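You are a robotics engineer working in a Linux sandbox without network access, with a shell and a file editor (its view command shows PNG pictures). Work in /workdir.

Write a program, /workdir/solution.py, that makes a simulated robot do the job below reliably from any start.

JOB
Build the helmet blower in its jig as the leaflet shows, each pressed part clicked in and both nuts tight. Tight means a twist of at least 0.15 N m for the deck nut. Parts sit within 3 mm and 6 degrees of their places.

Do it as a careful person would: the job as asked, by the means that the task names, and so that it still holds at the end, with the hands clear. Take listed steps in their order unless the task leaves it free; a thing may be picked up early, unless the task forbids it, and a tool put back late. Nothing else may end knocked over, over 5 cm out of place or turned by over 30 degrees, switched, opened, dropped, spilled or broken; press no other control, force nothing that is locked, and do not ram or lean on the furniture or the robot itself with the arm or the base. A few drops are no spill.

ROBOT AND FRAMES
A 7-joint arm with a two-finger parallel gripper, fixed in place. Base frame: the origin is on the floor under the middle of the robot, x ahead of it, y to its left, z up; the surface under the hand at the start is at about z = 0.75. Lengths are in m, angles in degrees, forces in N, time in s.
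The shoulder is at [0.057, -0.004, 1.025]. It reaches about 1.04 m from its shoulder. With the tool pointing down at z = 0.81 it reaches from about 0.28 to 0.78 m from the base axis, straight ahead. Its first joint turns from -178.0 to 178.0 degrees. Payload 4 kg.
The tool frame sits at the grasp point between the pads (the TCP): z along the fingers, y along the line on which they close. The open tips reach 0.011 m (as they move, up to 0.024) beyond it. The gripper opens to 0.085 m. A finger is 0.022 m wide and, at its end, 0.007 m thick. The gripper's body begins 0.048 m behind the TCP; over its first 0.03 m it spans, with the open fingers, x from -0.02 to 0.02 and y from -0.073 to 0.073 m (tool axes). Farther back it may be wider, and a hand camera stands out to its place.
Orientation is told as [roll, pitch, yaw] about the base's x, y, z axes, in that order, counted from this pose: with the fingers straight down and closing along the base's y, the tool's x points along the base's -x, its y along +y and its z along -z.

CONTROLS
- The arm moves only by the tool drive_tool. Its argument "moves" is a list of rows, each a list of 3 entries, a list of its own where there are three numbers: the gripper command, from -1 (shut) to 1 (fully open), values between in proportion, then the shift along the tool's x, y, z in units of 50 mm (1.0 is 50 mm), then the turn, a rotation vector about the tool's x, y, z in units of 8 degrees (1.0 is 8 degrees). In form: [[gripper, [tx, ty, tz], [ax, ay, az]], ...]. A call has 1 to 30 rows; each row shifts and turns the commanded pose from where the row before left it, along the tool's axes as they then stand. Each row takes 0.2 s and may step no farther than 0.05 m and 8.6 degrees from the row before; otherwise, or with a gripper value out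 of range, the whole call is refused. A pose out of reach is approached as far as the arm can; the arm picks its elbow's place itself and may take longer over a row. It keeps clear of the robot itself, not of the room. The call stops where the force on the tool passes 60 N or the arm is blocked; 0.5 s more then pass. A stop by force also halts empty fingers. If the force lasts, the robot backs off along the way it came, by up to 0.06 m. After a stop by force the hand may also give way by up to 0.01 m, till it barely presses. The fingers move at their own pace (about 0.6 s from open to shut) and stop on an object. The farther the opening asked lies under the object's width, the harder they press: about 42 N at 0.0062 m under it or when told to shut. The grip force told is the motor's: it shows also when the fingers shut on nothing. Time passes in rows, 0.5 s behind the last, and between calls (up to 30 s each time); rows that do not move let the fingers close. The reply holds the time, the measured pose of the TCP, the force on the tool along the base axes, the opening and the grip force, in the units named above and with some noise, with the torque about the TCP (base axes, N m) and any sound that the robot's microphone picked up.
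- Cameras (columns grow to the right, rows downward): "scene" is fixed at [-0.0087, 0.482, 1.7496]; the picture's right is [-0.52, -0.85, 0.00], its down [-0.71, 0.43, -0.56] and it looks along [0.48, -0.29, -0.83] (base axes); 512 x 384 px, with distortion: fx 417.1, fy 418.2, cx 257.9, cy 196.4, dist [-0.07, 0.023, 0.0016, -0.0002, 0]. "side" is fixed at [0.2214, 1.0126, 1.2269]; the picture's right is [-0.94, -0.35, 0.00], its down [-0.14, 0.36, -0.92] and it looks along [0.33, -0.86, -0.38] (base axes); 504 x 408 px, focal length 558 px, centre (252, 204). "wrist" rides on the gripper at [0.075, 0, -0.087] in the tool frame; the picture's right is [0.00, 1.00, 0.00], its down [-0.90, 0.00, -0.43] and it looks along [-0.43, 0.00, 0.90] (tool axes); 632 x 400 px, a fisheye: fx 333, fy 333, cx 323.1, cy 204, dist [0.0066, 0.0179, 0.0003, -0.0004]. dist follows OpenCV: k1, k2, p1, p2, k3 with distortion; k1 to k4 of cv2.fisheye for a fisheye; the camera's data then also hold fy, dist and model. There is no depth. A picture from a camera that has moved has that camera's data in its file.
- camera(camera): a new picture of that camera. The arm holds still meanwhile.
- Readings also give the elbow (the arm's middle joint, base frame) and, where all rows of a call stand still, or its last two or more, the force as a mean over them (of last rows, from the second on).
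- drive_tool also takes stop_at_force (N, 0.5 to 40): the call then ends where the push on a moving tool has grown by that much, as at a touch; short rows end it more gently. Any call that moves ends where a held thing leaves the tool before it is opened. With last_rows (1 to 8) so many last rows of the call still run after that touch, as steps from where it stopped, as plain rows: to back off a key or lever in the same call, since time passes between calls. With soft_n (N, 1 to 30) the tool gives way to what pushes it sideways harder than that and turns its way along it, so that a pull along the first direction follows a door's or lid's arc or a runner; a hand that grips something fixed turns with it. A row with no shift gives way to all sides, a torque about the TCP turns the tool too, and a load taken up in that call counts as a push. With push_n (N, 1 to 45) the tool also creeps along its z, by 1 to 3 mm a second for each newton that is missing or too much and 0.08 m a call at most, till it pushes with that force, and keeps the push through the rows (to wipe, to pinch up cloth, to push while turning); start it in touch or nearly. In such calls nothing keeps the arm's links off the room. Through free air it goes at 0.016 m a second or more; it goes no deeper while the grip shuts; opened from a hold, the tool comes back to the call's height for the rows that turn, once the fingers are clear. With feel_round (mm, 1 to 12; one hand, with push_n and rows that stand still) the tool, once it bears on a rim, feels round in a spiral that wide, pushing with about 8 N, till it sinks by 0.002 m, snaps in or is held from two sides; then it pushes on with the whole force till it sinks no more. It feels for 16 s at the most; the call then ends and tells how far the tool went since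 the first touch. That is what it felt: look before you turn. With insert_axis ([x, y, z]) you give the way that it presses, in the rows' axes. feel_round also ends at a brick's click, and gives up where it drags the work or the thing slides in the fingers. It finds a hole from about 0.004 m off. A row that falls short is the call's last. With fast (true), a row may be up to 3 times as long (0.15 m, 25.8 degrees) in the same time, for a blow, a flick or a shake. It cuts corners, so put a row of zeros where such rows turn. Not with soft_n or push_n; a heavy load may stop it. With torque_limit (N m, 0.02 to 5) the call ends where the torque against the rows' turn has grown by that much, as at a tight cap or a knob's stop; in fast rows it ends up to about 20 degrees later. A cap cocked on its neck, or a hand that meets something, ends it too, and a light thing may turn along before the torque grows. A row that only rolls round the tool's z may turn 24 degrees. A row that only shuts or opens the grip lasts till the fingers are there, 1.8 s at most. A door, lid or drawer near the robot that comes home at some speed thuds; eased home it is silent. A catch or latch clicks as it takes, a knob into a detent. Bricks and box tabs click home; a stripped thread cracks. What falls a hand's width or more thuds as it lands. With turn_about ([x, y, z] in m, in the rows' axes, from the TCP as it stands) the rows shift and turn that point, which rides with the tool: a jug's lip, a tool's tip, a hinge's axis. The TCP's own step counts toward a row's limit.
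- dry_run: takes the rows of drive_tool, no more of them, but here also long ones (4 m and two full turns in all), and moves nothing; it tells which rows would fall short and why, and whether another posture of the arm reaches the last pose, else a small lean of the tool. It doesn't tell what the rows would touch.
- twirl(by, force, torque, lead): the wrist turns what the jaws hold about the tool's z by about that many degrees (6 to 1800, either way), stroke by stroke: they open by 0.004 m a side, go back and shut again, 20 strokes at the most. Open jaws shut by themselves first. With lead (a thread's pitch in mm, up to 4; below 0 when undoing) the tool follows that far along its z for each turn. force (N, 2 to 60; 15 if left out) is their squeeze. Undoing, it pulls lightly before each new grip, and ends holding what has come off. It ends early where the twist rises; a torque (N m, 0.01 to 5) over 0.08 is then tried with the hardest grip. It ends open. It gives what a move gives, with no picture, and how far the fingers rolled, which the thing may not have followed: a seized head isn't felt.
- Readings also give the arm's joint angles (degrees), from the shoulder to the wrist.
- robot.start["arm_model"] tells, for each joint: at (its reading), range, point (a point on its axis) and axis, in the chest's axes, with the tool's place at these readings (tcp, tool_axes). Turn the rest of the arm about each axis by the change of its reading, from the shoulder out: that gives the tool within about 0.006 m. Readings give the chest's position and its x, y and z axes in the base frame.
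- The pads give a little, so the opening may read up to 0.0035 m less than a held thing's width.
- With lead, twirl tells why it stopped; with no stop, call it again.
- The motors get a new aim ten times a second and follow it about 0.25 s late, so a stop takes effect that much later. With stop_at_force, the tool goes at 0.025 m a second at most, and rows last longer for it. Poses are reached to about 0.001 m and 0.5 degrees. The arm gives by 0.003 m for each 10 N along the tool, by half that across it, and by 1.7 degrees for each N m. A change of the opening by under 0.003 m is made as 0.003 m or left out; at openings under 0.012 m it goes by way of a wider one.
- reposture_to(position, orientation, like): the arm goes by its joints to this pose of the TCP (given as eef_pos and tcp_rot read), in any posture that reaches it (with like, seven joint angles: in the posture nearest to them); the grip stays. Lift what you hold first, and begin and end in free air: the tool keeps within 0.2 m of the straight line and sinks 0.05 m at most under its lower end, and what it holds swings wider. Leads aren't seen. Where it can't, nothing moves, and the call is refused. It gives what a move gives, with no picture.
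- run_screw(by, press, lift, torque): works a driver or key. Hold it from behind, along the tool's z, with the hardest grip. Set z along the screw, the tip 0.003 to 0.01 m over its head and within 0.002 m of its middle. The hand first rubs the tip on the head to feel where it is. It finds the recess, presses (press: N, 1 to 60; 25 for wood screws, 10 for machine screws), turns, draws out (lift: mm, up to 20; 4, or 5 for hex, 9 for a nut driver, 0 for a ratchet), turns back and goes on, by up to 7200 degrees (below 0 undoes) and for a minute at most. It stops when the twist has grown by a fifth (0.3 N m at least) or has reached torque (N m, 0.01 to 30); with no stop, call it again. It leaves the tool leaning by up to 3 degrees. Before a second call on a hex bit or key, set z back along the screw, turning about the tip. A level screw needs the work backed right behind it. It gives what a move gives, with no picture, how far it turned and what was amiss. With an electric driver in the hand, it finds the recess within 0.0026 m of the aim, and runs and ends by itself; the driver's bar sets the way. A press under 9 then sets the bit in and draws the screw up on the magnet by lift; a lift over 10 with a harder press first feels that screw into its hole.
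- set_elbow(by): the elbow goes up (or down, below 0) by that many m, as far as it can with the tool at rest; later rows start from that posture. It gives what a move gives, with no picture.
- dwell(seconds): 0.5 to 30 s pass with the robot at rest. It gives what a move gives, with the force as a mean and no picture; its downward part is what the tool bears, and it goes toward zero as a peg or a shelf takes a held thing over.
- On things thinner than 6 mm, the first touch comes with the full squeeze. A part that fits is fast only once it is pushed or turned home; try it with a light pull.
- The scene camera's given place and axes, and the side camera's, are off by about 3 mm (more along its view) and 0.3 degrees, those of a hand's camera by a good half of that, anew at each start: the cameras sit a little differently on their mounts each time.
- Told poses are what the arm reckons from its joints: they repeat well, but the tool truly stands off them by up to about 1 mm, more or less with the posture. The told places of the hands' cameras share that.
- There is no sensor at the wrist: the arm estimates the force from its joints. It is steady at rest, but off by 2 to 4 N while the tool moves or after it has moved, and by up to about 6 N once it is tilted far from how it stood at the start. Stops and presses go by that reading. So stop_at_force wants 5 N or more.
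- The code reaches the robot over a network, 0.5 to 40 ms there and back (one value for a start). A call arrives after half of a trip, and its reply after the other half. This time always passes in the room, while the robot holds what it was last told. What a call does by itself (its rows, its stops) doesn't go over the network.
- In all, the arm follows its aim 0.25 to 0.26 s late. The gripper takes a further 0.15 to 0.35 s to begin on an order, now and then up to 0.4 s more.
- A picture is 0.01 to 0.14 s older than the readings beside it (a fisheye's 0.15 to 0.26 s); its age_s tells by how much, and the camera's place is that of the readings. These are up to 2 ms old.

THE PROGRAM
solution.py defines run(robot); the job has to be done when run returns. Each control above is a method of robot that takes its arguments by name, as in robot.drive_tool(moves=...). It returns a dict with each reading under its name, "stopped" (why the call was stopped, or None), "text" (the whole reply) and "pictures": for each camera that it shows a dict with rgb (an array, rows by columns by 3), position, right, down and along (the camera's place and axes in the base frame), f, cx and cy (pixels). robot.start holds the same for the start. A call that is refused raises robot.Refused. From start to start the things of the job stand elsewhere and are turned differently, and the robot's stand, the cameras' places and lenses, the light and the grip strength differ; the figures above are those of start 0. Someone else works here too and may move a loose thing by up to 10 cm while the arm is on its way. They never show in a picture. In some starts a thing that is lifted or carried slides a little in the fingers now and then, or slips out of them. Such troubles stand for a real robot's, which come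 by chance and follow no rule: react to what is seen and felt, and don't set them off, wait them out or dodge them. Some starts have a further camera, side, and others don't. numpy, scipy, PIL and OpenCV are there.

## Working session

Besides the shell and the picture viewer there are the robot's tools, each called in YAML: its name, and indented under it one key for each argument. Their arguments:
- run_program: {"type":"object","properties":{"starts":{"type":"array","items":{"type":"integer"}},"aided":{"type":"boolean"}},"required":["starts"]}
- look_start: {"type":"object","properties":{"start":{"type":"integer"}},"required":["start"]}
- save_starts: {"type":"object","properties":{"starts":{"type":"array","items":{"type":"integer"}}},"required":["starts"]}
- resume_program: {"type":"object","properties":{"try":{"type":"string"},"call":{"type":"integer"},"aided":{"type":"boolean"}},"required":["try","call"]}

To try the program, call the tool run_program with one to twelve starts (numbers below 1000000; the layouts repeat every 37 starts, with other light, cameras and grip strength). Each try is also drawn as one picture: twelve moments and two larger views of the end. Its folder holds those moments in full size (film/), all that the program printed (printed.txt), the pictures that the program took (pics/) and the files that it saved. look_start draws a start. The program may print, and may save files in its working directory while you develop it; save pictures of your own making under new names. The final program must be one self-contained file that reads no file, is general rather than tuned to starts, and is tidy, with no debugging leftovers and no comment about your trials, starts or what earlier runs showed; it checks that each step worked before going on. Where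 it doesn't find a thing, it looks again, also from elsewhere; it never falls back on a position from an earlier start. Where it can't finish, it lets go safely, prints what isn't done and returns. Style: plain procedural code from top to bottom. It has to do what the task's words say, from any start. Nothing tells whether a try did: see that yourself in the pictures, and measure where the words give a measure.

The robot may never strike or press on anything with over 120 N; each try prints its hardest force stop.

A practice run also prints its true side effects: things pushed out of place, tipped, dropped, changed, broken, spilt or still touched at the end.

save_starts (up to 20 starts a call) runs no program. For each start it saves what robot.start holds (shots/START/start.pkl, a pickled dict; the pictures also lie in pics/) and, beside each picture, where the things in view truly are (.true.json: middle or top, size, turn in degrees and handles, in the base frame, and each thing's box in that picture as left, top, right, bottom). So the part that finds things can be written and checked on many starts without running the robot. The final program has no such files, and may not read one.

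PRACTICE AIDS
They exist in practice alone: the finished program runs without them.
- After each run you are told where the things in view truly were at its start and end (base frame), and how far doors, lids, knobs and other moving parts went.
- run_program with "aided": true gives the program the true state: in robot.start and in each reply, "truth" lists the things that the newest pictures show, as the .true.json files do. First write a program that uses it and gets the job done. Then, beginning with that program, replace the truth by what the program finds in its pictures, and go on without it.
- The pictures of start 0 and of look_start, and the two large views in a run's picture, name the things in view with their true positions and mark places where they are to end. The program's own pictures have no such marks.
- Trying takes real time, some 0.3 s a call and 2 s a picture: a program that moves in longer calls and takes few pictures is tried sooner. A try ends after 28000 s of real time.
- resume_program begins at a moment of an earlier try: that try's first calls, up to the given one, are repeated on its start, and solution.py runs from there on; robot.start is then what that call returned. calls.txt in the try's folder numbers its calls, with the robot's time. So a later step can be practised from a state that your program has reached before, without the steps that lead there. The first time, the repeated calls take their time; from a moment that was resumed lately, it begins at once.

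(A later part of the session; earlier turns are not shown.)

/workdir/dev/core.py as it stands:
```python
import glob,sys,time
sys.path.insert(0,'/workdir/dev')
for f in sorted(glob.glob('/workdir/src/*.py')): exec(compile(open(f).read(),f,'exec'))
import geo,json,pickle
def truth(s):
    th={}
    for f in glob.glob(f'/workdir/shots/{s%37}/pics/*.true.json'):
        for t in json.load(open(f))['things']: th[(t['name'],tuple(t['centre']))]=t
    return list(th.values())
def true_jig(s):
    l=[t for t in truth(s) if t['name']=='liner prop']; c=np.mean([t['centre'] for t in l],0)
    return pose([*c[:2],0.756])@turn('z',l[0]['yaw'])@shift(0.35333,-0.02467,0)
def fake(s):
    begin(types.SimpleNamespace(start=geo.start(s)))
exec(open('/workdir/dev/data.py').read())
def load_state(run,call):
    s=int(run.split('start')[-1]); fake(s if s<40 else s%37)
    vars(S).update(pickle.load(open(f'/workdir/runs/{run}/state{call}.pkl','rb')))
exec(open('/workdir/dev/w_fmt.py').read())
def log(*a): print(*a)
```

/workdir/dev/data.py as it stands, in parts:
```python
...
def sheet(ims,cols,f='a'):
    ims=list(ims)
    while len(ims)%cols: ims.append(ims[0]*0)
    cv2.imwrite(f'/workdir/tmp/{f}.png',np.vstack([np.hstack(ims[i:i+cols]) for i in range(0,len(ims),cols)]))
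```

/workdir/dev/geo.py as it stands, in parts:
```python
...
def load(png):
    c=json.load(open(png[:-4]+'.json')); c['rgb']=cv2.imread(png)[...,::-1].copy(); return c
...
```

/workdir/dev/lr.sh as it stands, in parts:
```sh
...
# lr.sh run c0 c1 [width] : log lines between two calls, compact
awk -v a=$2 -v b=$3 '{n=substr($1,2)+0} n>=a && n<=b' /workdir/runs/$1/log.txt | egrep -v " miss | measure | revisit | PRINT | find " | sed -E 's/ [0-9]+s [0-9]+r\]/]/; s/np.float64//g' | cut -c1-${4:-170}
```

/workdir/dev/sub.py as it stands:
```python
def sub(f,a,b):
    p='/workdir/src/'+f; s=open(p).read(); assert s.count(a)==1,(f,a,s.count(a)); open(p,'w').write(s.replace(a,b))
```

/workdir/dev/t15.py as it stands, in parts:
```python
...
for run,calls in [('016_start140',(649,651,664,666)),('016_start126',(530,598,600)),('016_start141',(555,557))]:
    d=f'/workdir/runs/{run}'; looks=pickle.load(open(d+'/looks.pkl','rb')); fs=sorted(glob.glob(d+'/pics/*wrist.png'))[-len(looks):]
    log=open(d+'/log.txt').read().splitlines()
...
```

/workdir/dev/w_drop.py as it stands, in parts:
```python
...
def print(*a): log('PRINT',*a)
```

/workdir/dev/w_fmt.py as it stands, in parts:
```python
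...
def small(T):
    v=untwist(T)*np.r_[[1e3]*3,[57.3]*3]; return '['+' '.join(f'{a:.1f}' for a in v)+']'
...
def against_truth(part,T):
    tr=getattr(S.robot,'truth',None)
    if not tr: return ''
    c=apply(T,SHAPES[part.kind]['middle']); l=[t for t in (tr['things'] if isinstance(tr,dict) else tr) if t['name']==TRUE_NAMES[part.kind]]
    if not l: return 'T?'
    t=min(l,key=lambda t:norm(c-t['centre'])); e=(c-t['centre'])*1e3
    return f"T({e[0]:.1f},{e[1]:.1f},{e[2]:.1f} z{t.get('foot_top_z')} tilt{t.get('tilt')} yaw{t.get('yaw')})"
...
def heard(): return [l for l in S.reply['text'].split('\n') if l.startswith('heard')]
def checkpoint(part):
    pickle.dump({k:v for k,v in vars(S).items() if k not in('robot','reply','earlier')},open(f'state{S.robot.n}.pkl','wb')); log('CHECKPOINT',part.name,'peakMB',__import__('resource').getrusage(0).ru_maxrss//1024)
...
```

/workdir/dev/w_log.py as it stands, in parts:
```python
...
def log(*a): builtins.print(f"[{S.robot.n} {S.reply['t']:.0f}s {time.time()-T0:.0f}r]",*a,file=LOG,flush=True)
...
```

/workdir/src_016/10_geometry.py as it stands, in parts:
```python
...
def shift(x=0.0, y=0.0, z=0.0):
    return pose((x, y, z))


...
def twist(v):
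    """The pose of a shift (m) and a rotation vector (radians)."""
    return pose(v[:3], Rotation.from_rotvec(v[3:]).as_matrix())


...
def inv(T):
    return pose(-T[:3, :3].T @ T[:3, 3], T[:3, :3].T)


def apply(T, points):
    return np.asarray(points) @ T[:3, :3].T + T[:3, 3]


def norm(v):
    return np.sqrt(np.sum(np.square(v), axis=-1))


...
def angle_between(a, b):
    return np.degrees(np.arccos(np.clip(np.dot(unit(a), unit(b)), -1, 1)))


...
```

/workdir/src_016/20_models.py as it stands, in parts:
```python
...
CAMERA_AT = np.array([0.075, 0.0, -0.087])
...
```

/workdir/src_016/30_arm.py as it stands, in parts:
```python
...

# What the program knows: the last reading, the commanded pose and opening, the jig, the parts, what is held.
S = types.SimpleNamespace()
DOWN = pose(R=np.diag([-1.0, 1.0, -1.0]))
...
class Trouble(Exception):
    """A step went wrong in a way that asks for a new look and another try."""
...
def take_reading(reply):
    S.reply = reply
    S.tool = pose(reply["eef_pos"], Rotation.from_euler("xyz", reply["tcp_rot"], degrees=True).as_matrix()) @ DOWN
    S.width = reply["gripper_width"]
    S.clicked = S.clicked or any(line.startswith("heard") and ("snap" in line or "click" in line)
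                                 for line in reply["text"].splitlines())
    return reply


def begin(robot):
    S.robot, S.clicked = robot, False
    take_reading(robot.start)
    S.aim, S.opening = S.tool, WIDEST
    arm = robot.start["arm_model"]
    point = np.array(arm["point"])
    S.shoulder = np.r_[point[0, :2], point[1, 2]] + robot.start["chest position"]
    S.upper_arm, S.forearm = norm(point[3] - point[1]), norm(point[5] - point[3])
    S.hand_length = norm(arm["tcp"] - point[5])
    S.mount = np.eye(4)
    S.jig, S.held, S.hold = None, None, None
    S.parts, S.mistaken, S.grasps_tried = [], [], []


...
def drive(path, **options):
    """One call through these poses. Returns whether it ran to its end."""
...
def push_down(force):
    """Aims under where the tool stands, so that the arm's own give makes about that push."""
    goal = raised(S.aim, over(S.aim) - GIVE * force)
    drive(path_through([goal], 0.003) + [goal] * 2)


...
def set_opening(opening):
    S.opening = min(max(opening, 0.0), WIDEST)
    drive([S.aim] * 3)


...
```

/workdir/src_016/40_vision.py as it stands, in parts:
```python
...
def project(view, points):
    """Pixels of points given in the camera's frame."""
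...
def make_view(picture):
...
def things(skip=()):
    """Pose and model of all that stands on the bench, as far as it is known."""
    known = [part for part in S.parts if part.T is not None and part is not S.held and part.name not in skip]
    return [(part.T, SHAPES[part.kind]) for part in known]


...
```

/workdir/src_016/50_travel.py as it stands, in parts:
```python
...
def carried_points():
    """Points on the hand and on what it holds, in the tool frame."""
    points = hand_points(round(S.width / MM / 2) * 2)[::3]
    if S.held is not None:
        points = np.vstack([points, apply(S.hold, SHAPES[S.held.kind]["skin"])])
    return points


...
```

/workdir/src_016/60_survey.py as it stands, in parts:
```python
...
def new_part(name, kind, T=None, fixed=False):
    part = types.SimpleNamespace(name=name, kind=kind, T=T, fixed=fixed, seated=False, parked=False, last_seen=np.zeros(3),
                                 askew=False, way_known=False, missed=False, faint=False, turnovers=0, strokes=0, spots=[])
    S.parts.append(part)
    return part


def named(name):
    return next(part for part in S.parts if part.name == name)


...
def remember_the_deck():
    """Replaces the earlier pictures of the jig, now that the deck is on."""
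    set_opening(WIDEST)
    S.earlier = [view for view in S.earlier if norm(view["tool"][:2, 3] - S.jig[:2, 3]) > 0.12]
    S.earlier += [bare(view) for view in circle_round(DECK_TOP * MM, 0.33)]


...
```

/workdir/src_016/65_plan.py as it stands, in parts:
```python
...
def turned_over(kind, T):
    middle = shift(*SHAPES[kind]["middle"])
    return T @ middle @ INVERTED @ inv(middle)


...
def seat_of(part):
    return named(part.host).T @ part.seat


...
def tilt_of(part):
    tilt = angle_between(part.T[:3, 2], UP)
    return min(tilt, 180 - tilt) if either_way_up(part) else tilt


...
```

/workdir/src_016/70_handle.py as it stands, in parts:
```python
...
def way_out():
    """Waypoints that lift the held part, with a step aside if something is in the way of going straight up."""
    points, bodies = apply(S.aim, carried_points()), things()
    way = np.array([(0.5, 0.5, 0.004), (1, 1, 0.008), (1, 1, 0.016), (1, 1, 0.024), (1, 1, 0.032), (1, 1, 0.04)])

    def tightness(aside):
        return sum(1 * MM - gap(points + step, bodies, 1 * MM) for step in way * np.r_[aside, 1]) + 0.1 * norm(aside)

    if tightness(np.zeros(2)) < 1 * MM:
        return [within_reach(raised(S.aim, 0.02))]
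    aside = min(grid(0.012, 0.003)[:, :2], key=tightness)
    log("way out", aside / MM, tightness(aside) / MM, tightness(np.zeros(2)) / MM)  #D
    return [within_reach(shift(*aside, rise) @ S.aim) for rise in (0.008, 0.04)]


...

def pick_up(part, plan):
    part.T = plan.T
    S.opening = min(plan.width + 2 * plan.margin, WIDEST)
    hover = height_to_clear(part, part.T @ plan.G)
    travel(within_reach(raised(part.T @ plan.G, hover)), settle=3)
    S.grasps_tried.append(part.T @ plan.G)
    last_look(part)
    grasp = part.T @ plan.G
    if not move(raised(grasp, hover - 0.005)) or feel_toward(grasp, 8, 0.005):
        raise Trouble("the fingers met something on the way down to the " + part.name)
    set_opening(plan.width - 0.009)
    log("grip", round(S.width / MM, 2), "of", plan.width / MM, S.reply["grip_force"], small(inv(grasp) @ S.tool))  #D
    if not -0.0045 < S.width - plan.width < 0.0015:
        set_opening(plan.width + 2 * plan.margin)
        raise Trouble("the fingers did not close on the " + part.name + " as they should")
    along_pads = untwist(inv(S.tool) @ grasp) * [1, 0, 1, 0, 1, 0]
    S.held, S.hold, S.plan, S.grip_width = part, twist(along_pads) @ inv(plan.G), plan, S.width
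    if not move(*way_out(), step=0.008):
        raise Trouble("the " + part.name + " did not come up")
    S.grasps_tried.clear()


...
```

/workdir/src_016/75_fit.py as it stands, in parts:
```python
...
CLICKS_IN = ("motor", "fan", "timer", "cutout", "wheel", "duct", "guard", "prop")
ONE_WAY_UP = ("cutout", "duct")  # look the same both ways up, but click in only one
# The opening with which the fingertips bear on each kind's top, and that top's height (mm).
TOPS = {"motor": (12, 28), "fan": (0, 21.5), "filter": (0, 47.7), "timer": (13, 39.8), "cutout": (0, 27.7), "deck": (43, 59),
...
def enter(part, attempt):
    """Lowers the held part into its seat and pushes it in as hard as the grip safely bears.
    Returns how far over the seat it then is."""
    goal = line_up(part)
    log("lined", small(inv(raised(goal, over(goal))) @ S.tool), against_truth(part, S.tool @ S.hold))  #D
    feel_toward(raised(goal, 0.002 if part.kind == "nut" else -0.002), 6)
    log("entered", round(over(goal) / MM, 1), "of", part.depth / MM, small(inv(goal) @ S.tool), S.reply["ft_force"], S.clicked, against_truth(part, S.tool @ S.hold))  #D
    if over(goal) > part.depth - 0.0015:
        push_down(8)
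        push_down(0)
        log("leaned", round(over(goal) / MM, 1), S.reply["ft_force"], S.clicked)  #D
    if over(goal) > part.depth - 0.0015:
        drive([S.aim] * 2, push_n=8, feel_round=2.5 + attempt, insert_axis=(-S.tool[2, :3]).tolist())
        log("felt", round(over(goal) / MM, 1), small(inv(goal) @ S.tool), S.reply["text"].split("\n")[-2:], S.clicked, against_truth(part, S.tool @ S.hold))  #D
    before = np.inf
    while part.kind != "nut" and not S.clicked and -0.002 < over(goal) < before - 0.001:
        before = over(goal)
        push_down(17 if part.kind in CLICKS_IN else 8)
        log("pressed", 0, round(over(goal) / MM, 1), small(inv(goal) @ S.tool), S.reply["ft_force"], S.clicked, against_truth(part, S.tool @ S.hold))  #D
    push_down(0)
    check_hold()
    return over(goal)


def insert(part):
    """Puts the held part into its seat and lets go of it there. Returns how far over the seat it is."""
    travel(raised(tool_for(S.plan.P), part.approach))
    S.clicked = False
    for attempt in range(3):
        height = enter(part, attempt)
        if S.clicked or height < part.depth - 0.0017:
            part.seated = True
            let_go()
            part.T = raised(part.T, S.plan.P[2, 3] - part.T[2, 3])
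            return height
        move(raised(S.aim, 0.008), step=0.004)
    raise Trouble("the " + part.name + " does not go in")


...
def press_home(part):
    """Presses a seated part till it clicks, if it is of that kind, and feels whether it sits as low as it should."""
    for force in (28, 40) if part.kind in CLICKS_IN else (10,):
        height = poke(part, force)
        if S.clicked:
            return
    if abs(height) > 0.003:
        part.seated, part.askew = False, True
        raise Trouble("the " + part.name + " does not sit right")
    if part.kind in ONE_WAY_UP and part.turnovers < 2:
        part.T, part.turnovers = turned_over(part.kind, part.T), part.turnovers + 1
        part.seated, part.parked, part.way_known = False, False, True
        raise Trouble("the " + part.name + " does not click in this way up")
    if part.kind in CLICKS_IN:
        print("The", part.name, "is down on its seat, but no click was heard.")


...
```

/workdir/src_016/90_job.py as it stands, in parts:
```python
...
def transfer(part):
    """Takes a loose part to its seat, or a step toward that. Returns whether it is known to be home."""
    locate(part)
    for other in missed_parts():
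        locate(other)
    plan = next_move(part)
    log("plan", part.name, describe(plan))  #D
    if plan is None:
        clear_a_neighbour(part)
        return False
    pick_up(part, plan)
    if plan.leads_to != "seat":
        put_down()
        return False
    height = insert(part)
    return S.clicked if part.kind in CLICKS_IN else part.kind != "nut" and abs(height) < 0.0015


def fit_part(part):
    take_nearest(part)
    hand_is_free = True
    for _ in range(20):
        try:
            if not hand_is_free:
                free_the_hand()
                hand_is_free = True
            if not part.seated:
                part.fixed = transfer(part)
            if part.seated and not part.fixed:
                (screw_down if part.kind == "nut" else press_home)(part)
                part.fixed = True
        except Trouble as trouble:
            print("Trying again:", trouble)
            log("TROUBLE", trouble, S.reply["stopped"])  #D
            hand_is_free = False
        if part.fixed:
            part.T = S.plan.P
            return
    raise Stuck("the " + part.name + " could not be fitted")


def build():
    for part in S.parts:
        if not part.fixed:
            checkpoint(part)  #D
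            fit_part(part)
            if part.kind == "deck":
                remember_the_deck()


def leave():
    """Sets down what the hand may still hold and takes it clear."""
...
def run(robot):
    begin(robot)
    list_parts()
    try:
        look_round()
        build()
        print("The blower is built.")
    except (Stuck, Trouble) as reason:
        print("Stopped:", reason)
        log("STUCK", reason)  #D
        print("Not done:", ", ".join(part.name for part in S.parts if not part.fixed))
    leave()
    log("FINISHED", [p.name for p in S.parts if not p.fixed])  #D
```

```bash
cd /workdir; cat runs/017_start140/log.txt | sed -E 's/ [0-9]+s [0-9]+r\]/]/; s/np.float64//g' | cut -c1-260
```

```text
[2] miss [-4.7 7.5 6.5 3.1 0.7 -0.3] [-0.8, -1.6, 1.9]
[6] gripped [-0.1 0.2 -0.2 -0.0 0.2 0.1] [-0.4, 0.6, 2.3] [-0.16, 0.01, 0.18] [] 0.0572 [([0.386, -0.5, 0.879], 179, [0.833, 0.925])] [([0.384, -0.497, 0.803], 0, [0.774, 0.833])]
[7] pull 1 [-0.2 0.2 -0.4 0.1 0.2 0.1] [-0.1, 0.4, 1.9] [-0.16, 0.0, 0.18] [] 0.0572 [([0.386, -0.5, 0.88], 179, [0.834, 0.926])] [([0.384, -0.497, 0.803], 0, [0.774, 0.833])]
[8] pull 2 [0.1 0.3 -1.9 0.1 0.2 0.1] [-0.1, 0.7, 1.9] [-0.15, 0.0, 0.19] [] 0.0572 [([0.386, -0.5, 0.881], 179, [0.835, 0.927])] [([0.384, -0.497, 0.803], 0, [0.774, 0.833])]
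[9] pull 3 [0.1 0.3 -2.8 0.1 0.2 0.1] [-0.1, 0.7, 1.1] [-0.15, 0.0, 0.18] [] 0.0572 [([0.386, -0.5, 0.882], 179, [0.836, 0.928])] [([0.384, -0.497, 0.803], 0, [0.774, 0.833])]
[10] pull 4 [0.2 0.4 -4.2 0.1 0.2 0.1] [-1.4, -0.6, 1.9] [-0.02, -0.24, 0.14] [] 0.0572 [([0.386, -0.5, 0.883], 179, [0.837, 0.929])] [([0.384, -0.497, 0.803], 0, [0.774, 0.833])]
[11] pull 5 [0.2 0.3 -4.8 0.1 0.2 0.1] [-1.2, -0.5, 2.8] [0.0, -0.23, 0.14] [] 0.0572 [([0.386, -0.5, 0.884], 179, [0.838, 0.93])] [([0.384, -0.497, 0.803], 0, [0.774, 0.833])]
[12] pull 6 [0.2 0.2 -5.6 0.1 0.2 0.1] [-0.8, -0.2, 0.7] [-0.04, -0.18, 0.13] [] 0.0572 [([0.386, -0.5, 0.885], 179, [0.839, 0.931])] [([0.384, -0.497, 0.803], 0, [0.774, 0.833])]
[13] pull 8 [0.4 0.3 -7.5 0.1 0.2 0.1] [-2.0, 1.5, -0.2] [-0.32, -0.33, 0.06] [] 0.0572 [([0.386, -0.5, 0.886], 179, [0.841, 0.932])] [([0.384, -0.497, 0.803], 0, [0.774, 0.833])]
[14] back [-0.1 1.4 -0.7 -0.2 0.2 0.2] [-2.6, -2.7, 1.1] [-0.03, -0.1, -0.05] [] 0.0572 [([0.385, -0.5, 0.88], 178, [0.834, 0.926])] [([0.384, -0.497, 0.803], 0, [0.774, 0.833])]
[19] poked 28 13.4 [5.6 1.6 -13.4 -0.1 1.4 -0.3] [-0.8, 0.4, 1.4] True False [] T(-1.9,17.6,-7.7 z[0.815, 0.927] tilt160 yaw-122.0)
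[21] miss [5.2 1.3 0.2 0.0 1.4 -0.3] [-1.6, 1.9, 1.6]
[26] gripped [0.7 4.3 -1.9 -0.6 -0.1 0.3] [-5.5, -4.4, 4.0] [0.13, 0.06, 0.0] [] 0.0512 [([0.391, -0.514, 0.871], 159, [0.814, 0.927])] [([0.384, -0.497, 0.803], 0, [0.774, 0.833])]
[27] rock 1 [1.0 4.4 -2.0 -0.5 -0.7 0.2] [-6.2, -4.9, 3.3] [0.15, 0.04, 0.02] [] 0.0512 [([0.391, -0.514, 0.871], 159, [0.814, 0.927])] [([0.384, -0.497, 0.803], 0, [0.774, 0.833])]
[28] rock 2 [2.5 4.3 -2.3 -0.7 -2.2 0.3] [-8.9, -2.8, 4.3] [0.02, -0.1, -0.03] [] 0.0512 [([0.391, -0.514, 0.87], 158, [0.814, 0.927])] [([0.384, -0.497, 0.803], 0, [0.774, 0.833])]
[29] rock 3 [3.6 4.2 -2.5 -0.8 -3.0 0.1] [-7.0, 0.0, 3.8] [-0.17, 0.36, 0.21] [] 0.0512 [([0.392, -0.515, 0.87], 157, [0.813, 0.927])] [([0.384, -0.497, 0.803], 0, [0.774, 0.833])]
[30] rock 4 [4.3 4.2 -3.1 -0.6 -4.2 0.2] [-7.8, 1.0, 5.2] [-0.41, -0.01, 0.12] [] 0.0512 [([0.392, -0.515, 0.87], 157, [0.813, 0.928])] [([0.384, -0.497, 0.803], 0, [0.774, 0.833])]
[31] rock 5 [5.8 4.1 -3.4 -0.6 -5.2 0.3] [-7.3, 0.0, 5.1] [-0.15, 0.23, -0.06] [] 0.0512 [([0.392, -0.516, 0.871], 156, [0.813, 0.928])] [([0.384, -0.497, 0.803], 0, [0.774, 0.833])]
[32] back [2.2 3.1 -2.6 -0.7 0.3 0.1] [-5.1, -3.5, 4.6] [-0.38, -0.08, -0.06] [] 0.0512 [([0.392, -0.514, 0.871], 157, [0.814, 0.927])] [([0.384, -0.497, 0.803], 0, [0.774, 0.833])]
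[37] poked 28 -22.8 [0.5 -0.3 22.8 -0.1 -0.2 0.1] [-1.2, 1.0, 0.6] False False [] T(-10.9,17.6,-6.7 z[0.814, 0.927] tilt157 yaw-119.0)
[43] gripped [0.3 -0.9 -1.7 0.4 0.2 -0.1] [1.8, 2.5, 4.3] [-0.15, -0.06, 0.07] [] 0.0508 [([0.395, -0.511, 0.87], 158, [0.815, 0.926])] [([0.384, -0.497, 0.803], 0, [0.774, 0.833])]
[44] twist 2 [0.2 -1.0 -1.9 0.3 0.3 1.4] [0.4, 0.7, 5.0] [0.34, -0.43, 0.35] [] 0.0504 [([0.395, -0.512, 0.87], 158, [0.814, 0.926])] [([0.384, -0.497, 0.803], 0, [0.774, 0.833])]
[45] twist 4 [0.3 -1.1 -2.2 0.3 0.1 3.2] [1.4, 1.3, 5.2] [0.09, -0.2, 0.41] [] 0.0504 [([0.395, -0.512, 0.87], 158, [0.814, 0.926])] [([0.384, -0.498, 0.803], 0, [0.774, 0.833])]
[46] twist 6 [0.1 0.5 -0.9 0.0 -0.1 6.2] [-2.5, -0.3, 2.9] [0.05, -0.37, 0.08] [] 0.0492 [([0.393, -0.514, 0.87], 158, [0.813, 0.927])] [([0.384, -0.498, 0.803], 0, [0.774, 0.833])]
[47] twist 9 [-0.4 0.3 -0.1 0.0 0.0 9.0] [-0.9, -0.8, 0.2] [0.08, -0.09, -0.09] [] 0.0488 [([0.392, -0.514, 0.87], 158, [0.813, 0.927])] [([0.384, -0.498, 0.803], 0, [0.774, 0.833])]
[48] twist 12 [-0.5 0.1 0.1 0.0 -0.1 12.0] [-1.4, -0.2, 1.4] [-0.08, -0.17, 0.06] [] 0.0488 [([0.391, -0.515, 0.87], 158, [0.813, 0.927])] [([0.384, -0.498, 0.803], 0, [0.774, 0.833])]
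[49] twist 16 [-0.4 0.2 -0.1 0.0 -0.1 16.1] [-2.1, -0.3, 2.0] [0.01, -0.27, 0.09] [] 0.0488 [([0.39, -0.516, 0.87], 158, [0.813, 0.927])] [([0.384, -0.498, 0.803], 0, [0.774, 0.833])]
[50] pull 1 [-0.2 0.1 -1.4 0.0 -0.1 16.0] [-1.2, -1.3, 3.1] [0.07, -0.18, 0.05] [] 0.0488 [([0.39, -0.516, 0.87], 158, [0.813, 0.927])] [([0.384, -0.498, 0.803], 0, [0.774, 0.833])]
[51] pull 2 [-0.1 0.1 -2.4 0.0 -0.1 16.1] [-1.6, -0.1, 1.7] [-0.14, -0.22, 0.13] [] 0.0488 [([0.39, -0.516, 0.87], 158, [0.813, 0.927])] [([0.384, -0.498, 0.803], 0, [0.774, 0.833])]
[52] pull 3 [-0.1 0.1 -3.5 0.0 -0.1 16.1] [-2.2, -0.8, 0.9] [-0.07, -0.28, 0.09] [] 0.0488 [([0.39, -0.516, 0.87], 158, [0.813, 0.927])] [([0.384, -0.498, 0.803], 0, [0.774, 0.833])]
[53] pull 4 [-0.2 0.0 -3.4 0.0 -0.1 16.0] [-2.1, -0.8, 1.0] [-0.07, -0.27, 0.09] [] 0.0488 [([0.39, -0.516, 0.87], 158, [0.813, 0.927])] [([0.384, -0.498, 0.803], 0, [0.774, 0.833])]
[54] pull 6 [-0.4 0.2 -5.9 0.0 -0.1 16.0] [-0.7, 0.4, -1.0] [-0.12, -0.12, 0.14] [] 0.0488 [([0.39, -0.516, 0.87], 158, [0.813, 0.927])] [([0.384, -0.498, 0.803], 0, [0.774, 0.833])]
[55] pull 8 [-0.3 0.1 -8.1 0.0 -0.1 16.1] [-1.7, -0.6, 1.4] [-0.07, -0.34, 0.2] [] 0.0488 [([0.39, -0.516, 0.87], 158, [0.813, 0.927])] [([0.384, -0.498, 0.803], 0, [0.774, 0.833])]
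[56] pull 12 [-0.5 0.1 -12.1 0.0 -0.1 16.1] [-1.7, -0.3, -1.0] [0.01, -0.33, 0.05] [] 0.0488 [([0.39, -0.516, 0.87], 158, [0.813, 0.927])] [([0.384, -0.498, 0.803], 0, [0.774, 0.833])]
[57] pull 20 [0.1 -0.5 -20.0 0.0 -0.1 16.0] [-1.1, -1.6, 1.0] [0.16, -0.19, 0.15] [] 0.0488 [([0.39, -0.516, 0.87], 158, [0.813, 0.927])] [([0.384, -0.498, 0.803], 0, [0.774, 0.833])]
```

View /workdir/runs/017_start140/film.png

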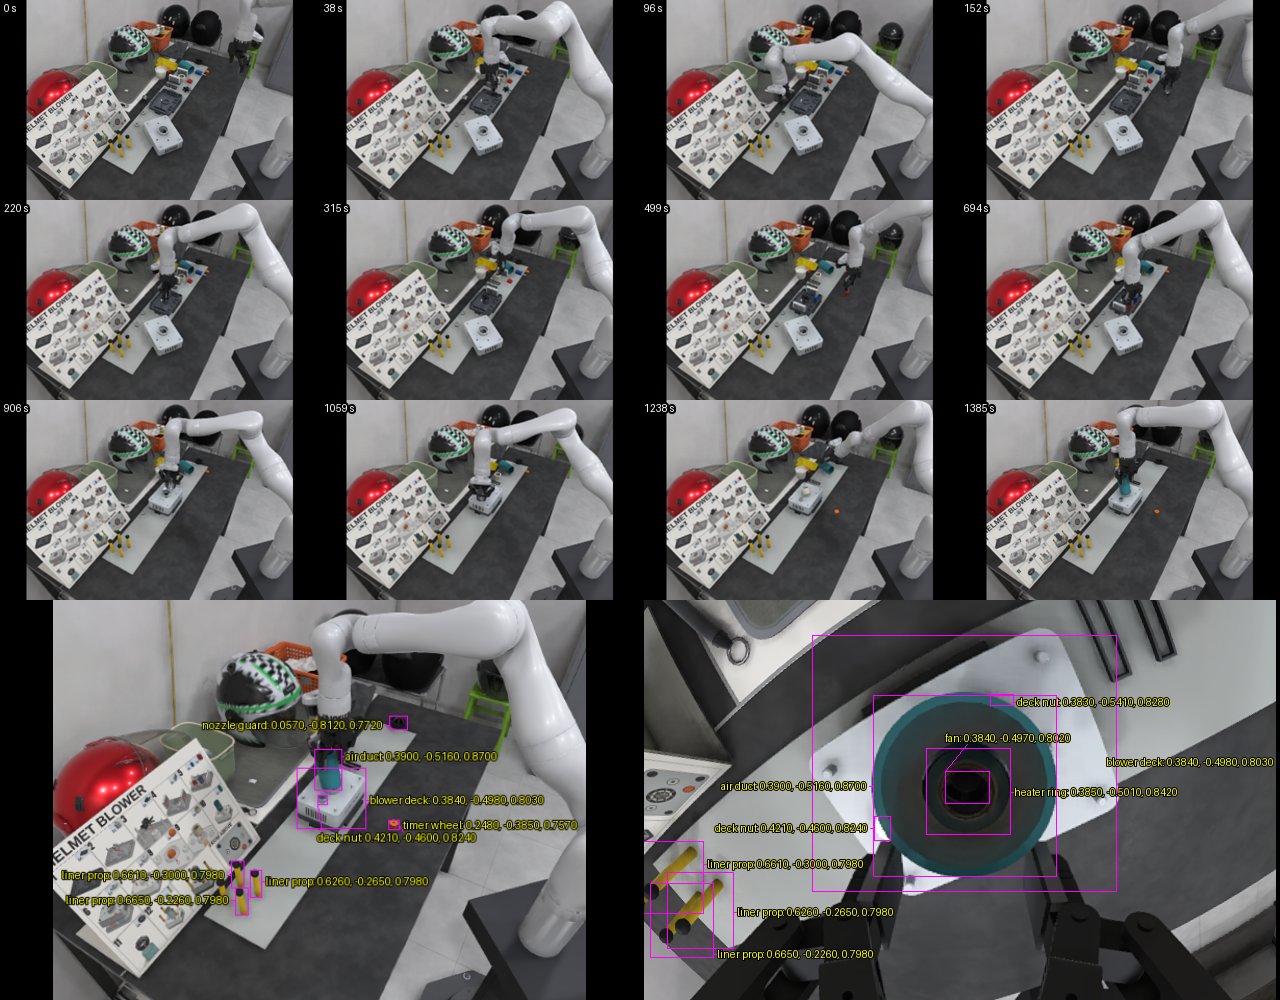

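```bash
cd /workdir; cat > dev/t16.py <<'E'
import sys; sys.path.insert(0,'/workdir/dev')
from core import *
name=sys.argv[1]; want=[tuple(map(int,a.split('-'))) for a in sys.argv[2].split(',')]; per=int(sys.argv[3]); ims=[]
cands=[]
for d in sorted(glob.glob('/workdir/runs/01[2456]_start*')):
    try: looks=pickle.load(open(d+'/looks.pkl','rb'))
    except Exception: continue
    fs=sorted(glob.glob(d+'/pics/*wrist.png'))[-len(looks):]
    for f,l in zip(fs,looks):
        for t in l['truth'] or []:
            if t['name']==name and l['held'] is None:
                eye=apply(l['tool'],CAMERA_AT); far=norm(eye-t['centre']); ang=angle_between(np.array(t['centre'])-eye,l['tool'][:3,:3]@[-0.43,0,0.9])
                if far<0.2 and ang<12: cands.append((d,f,t,far,l['call']))
for lo,hi in want:
    c=[x for x in cands if lo<=x[2]['tilt']<=hi]; print(lo,hi,len(c),sorted({x[0][-12:] for x in c})[:12])
    for i in np.linspace(0,len(c)-1,per):
        if not c: ims.append(np.zeros((260,260,3),np.uint8)); continue
        d,f,t,far,call=c[int(i)]; v=make_view(geo.load(f)); p=project(v,apply(inv(v['T']),t['centre'])); half=int(max(t['size'])*333/far*0.75)
        o=np.round(p-half); im=cv2.warpAffine(v['rgb'][...,::-1].copy(),np.array([[1,0,-o[0]],[0,1,-o[1]]]),(2*half,2*half))
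        im=cv2.resize((255*(im/255.)**0.7).astype(np.uint8),(260,260),interpolation=cv2.INTER_CUBIC)
        cv2.putText(im,f"{d[-3:]} c{call} t{t['tilt']} y{t['yaw']:.0f}",(2,14),0,0.5,(0,255,255),1); ims.append(im)
sheet(ims,per)
E
timeout 280 python3 dev/t16.py "air filter" 0-10,80-100,170-180 6; cp tmp/a.png tmp/b.png;  timeout 280 python3 dev/t16.py "thermal cutout" 0-10,80-100,170-180 6
```

```text
0 10 296 ['/012_start44', '/012_start51', '/012_start53', '/012_start54', '/012_start55', '/012_start57', '/012_start58', '/012_start60', '/012_start61', '/012_start62', '/012_start64', '/012_start65']
80 100 33 ['/012_start51', '/014_start85', '/014_start88', '/014_start94', '014_start107', '014_start108', '014_start109', '015_start121']
170 180 15 ['/014_start85', '/014_start94', '014_start107', '014_start108']
0 10 152 ['/012_start44', '/012_start51', '/012_start53', '/012_start54', '/012_start55', '/012_start57', '/012_start58', '/012_start60', '/012_start61', '/012_start62', '/012_start64', '/012_start65']
80 100 150 ['/012_start44', '/012_start51', '/012_start54', '/012_start55', '/012_start58', '/012_start61', '/012_start65', '/014_start85', '/014_start88', '/014_start92', '014_start107', '014_start108']
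170 180 89 ['/012_start58', '/012_start61', '/014_start85', '015_start116', '015_start117', '015_start121', '016_start140', '016_start142', '016_start143', '016_start144']
```

View /workdir/tmp/b.png

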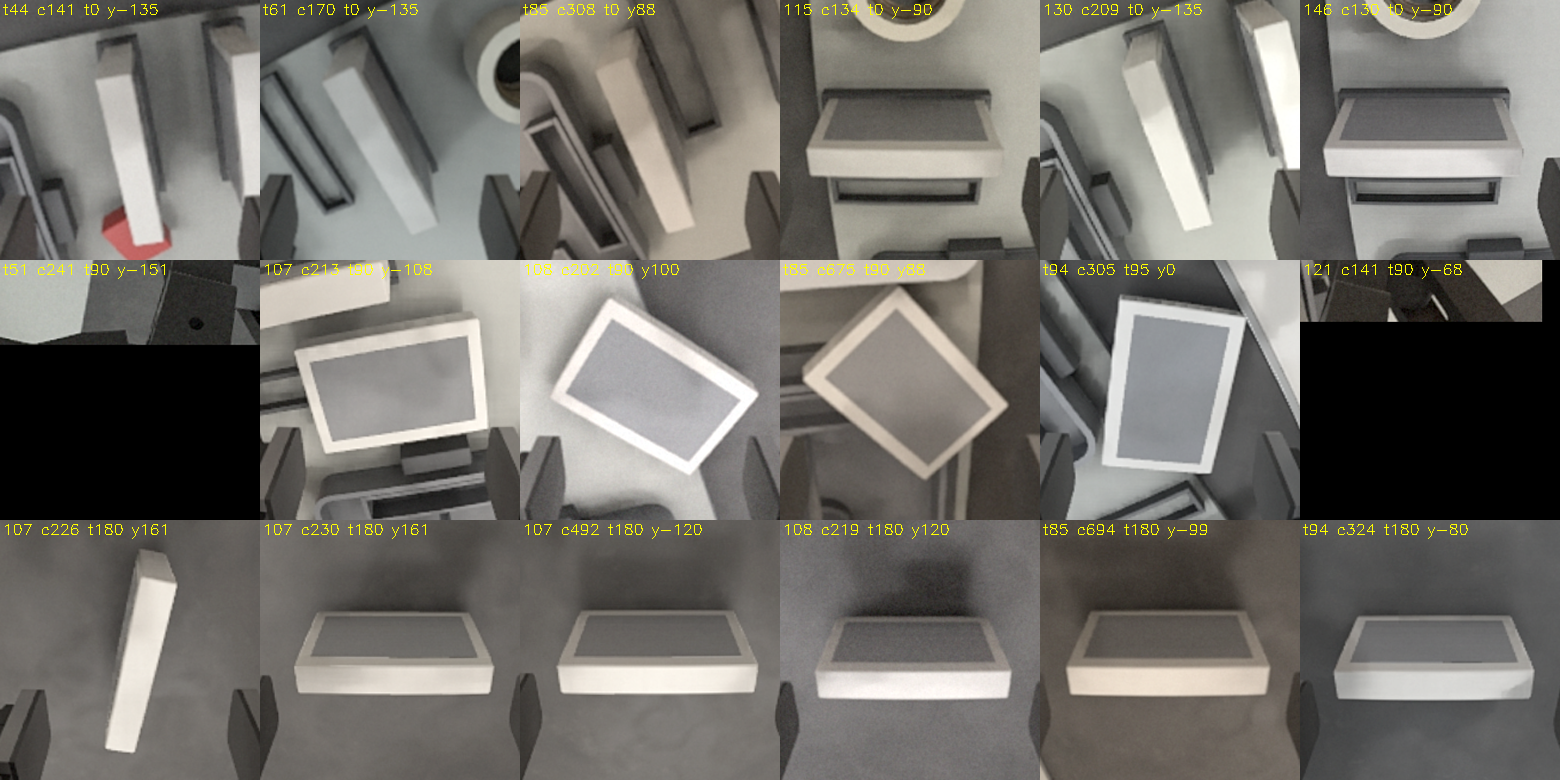

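View /workdir/tmp/a.png

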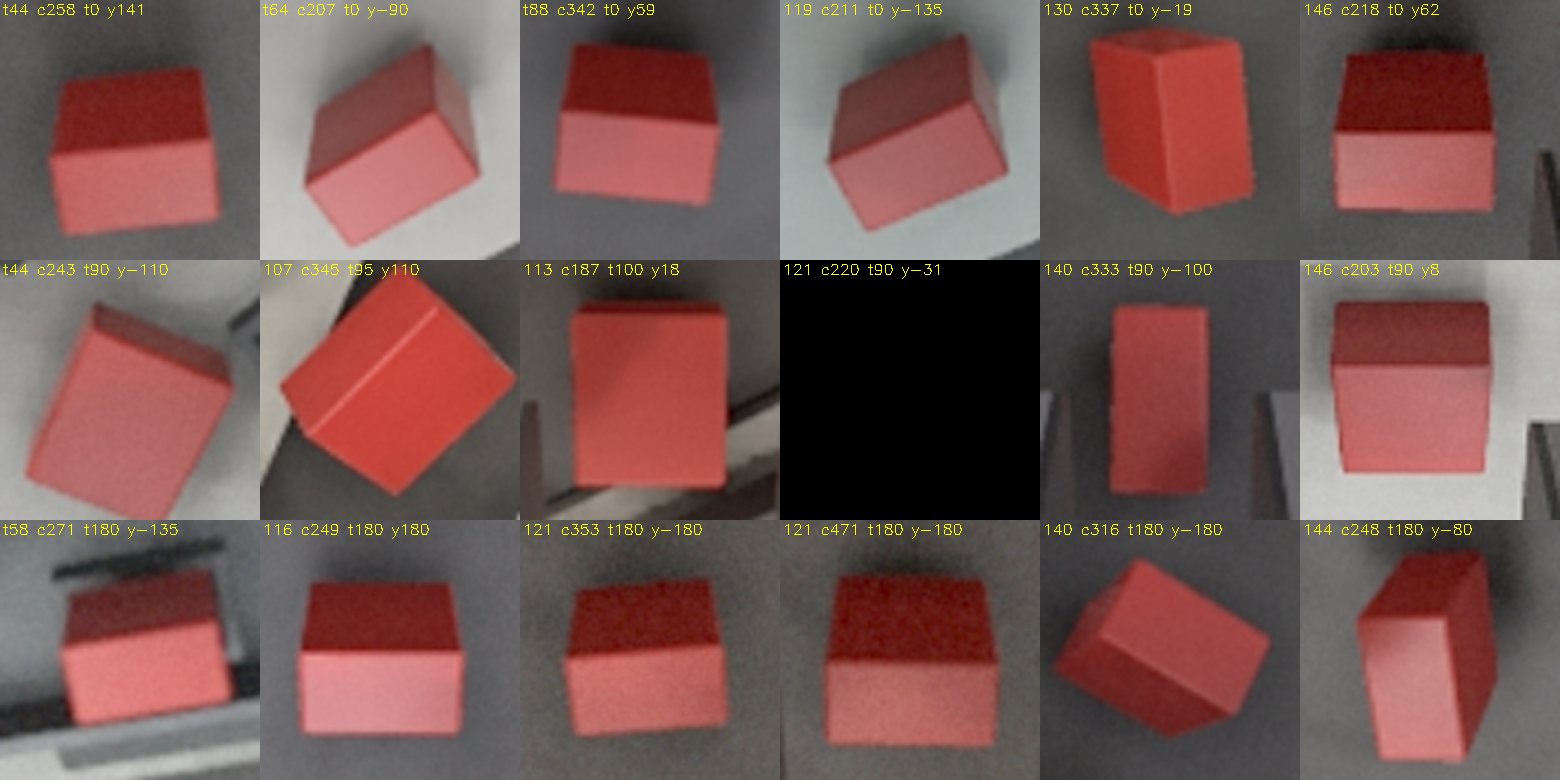

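```bash
cd /workdir; cat dev/sub.py; cat > tmp/e.py <<'E'
exec(open('/workdir/dev/sub.py').read())
sub('30_arm.py','''    S.clicked = S.clicked or any(line.startswith("heard") and ("snap" in line or "click" in line)
                                 for line in reply["text"].splitlines())
    return reply
''','''    for line in reply["text"].splitlines():
        if line.startswith("heard"):
            S.clicks += line.count("snap") + line.count("click") - line.count("pop")
    return reply
''')
sub('30_arm.py','S.robot, S.clicked = robot, False','S.robot, S.clicks = robot, 0')
sub('30_arm.py','''# What the program knows: the last reading, the commanded pose and opening, the jig, the parts, what is held.
''','''# What the program knows: the last reading, the commanded pose and opening, the jig, the parts, what is held,
# and the catches heard to click in during this step less those heard to pop out.
''')
sub('60_survey.py','''    part = types.SimpleNamespace(name=name, kind=kind, T=T, fixed=fixed, seated=False, parked=False, last_seen=np.zeros(3),
                                 askew=False, way_known=False, missed=False, faint=False, turnovers=0, strokes=0, spots=[])
''','''    part = types.SimpleNamespace(name=name, kind=kind, T=T, fixed=fixed, seated=False, caught=False, parked=False,
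                                 askew=False, way_known=False, missed=False, faint=False, silent=False,
                                 last_seen=np.zeros(3), turnovers=0, strokes=0, spots=[])
''')
sub('70_handle.py','points, bodies = apply(S.aim, carried_points()), things()','points, bodies = apply(S.aim, carried_points()), things([S.held.host])')
sub('70_handle.py','''def pick_up(part, plan):
''','''def work_loose(part):
    """Rocks a gripped part that has clicked in till its catch lets go, with a light push that keeps the blower down."""
    foot, gripped = shift(*seat_of(part)[:3, 3]), S.aim
    push_down(8)
    pushed, S.clicks = S.aim, 0
    for degrees, way in itertools.product((1.5, 2.5, 3.5, 4.5), (S.jig[:3, 1], -S.jig[:3, 1], S.jig[:3, 0], -S.jig[:3, 0])):
        if S.clicks >= 0:
            drive([foot @ twist(np.r_[0, 0, 0, np.radians(degrees) * way]) @ inv(foot) @ pushed] * 3)
            log("rock", degrees, small(inv(gripped) @ S.tool), S.reply["ft_force"], S.reply["wrist_torque"], heard(), against_truth(part, part.T), against_truth(named("deck"), named("deck").T))  #D
            drive([pushed])
    drive([gripped] * 2)
    part.caught, S.clicks = S.clicks >= 0, 0


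def pick_up(part, plan):
''')
sub('70_handle.py','''    if not -0.0045 < S.width - plan.width < 0.0015:
        set_opening(plan.width + 2 * plan.margin)
        raise Trouble("the fingers did not close on the " + part.name + " as they should")
''','''    gripped = -0.0045 < S.width - plan.width < 0.0015
    if gripped and part.caught:
        work_loose(part)
    if not gripped or part.caught:
        set_opening(plan.width + 2 * plan.margin)
        raise Trouble("the " + part.name + (" does not come loose" if gripped else " is not gripped as it should be"))
''')
sub('75_fit.py','''ONE_WAY_UP = ("cutout", "duct")  # look the same both ways up, but click in only one
''','''# The cutout and the duct look the same both ways up. These kinds click only if that part stands the right way.
NEEDS_UPRIGHT = {"cutout": "cutout", "guard": "duct"}
''')
sub('75_fit.py','while part.kind != "nut" and not S.clicked and','while part.kind != "nut" and S.clicks < 1 and')
sub('75_fit.py','    S.clicked = False\n','    S.clicks = min(S.clicks, 0)\n')
sub('75_fit.py','if S.clicked or height <','if S.clicks > 0 or height <')
sub('75_fit.py','''        if S.clicked:
            return''','''        if S.clicks > 0:
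            return''')
sub('75_fit.py','''    if part.kind in ONE_WAY_UP and part.turnovers < 2:
        part.T, part.turnovers = turned_over(part.kind, part.T), part.turnovers + 1
        part.seated, part.parked, part.way_known = False, False, True
        raise Trouble("the " + part.name + " does not click in this way up")
    if part.kind in CLICKS_IN:
        print("The", part.name, "is down on its seat, but no click was heard.")
''','''    if part.kind in NEEDS_UPRIGHT and part.turnovers < 2:
        other, part.turnovers = named(NEEDS_UPRIGHT[part.kind]), part.turnovers + 1
        other.T, other.way_known, other.caught = turned_over(other.kind, other.T), True, other.fixed
        for each in (part, other):
            each.fixed = each.seated = each.parked = False
        raise Trouble("the " + other.name + " is taken to be upside down, as there was no click")
    part.silent = part.kind in CLICKS_IN
''')
sub('90_job.py','    plan = next_move(part)\n','    plan = next_move(part, to_seat=named(part.host).fixed)\n')
sub('90_job.py','return S.clicked if part.kind in CLICKS_IN','return S.clicks > 0 if part.kind in CLICKS_IN')
sub('90_job.py','''def fit_part(part):
''','''def fit_part(part):
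    """Brings a part home, or puts it aside if the part that takes it turns out to need fitting again."""
''')
sub('90_job.py','''            part.T = S.plan.P
            return
''','''            part.T, S.clicks = S.plan.P, 0
        if part.fixed or part.parked and not named(part.host).fixed:
            return
''')
sub('90_job.py','''def build():
    for part in S.parts:
        if not part.fixed:
            checkpoint(part)  #D
            fit_part(part)
            if part.kind == "deck":
                remember_the_deck()
''','''def parts_to_fit():
    return [part for part in S.parts if not part.fixed]


def build():
    while parts_to_fit():
        part = parts_to_fit()[0]
        checkpoint(part)  #D
        fit_part(part)
        if part.kind == "deck":
            remember_the_deck()
''')
sub('90_job.py','''        build()
        print("The blower is built.")
''','''        build()
''')
sub('90_job.py','''        print("Not done:", ", ".join(part.name for part in S.parts if not part.fixed))
    leave()
''','''    leave()
    not_done = [part.name + " (seated, but no click heard)" * part.silent for part in S.parts if part.silent or not part.fixed]
    print("Not done: " + ", ".join(not_done) if not_done else "The blower is built.")
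''')
E
python3 tmp/e.py; sed -i 's/S\.clicked/S.clicks/g' src/*.py; grep -n "S.clicks" src/*.py | grep -v "#D"
cat > dev/w_goon.py <<'E'
builtins_print=print
def print(*a): log('PRINT',*a)
E
cat > dev/w_flip.py <<'E'
# dev: short build with the duct put in upside down on purpose
_next_move,_build=next_move,build
def next_move(part,to_seat=True):
    if part.kind=='duct' and not hasattr(part,'forced') and tilt_of(part)<4:
        part.forced=True; t=[x for x in S.robot.truth if x['name']=='air duct']
        if t and t[0]['tilt']<90:
            part.T=turned_over('duct',part.T if part.T[2,2]>0 else turned_over('duct',part.T)); part.way_known=True; part.parked=False; log('FORCED flip')
    return _next_move(part,to_seat)
def parts_to_fit(): return [p for p in S.parts if not p.fixed and p.kind in ('deck','nut','heater','duct','guard')]
E
python3 dev/build.py w_fmt.py w_log.py w_goon.py w_flip.py
```

```text
def sub(f,a,b):
    p='/workdir/src/'+f; s=open(p).read(); assert s.count(a)==1,(f,a,s.count(a)); open(p,'w').write(s.replace(a,b))
src/30_arm.py:26:            S.clicks += line.count("snap") + line.count("click") - line.count("pop")
src/30_arm.py:31:    S.robot, S.clicks = robot, 0
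src/70_handle.py:176:    pushed, S.clicks = S.aim, 0
src/70_handle.py:178:        if S.clicks >= 0:
src/70_handle.py:183:    part.caught, S.clicks = S.clicks >= 0, 0
src/75_fit.py:47:    while part.kind != "nut" and S.clicks < 1 and -0.002 < over(goal) < before - 0.001:
src/75_fit.py:59:    S.clicks = min(S.clicks, 0)
src/75_fit.py:62:        if S.clicks > 0 or height < part.depth - 0.0017:
src/75_fit.py:91:        if S.clicks > 0:
src/90_job.py:93:    return S.clicks > 0 if part.kind in CLICKS_IN else part.kind != "nut" and abs(height) < 0.0015
src/90_job.py:115:            part.T, S.clicks = S.plan.P, 0
2172 lines
```

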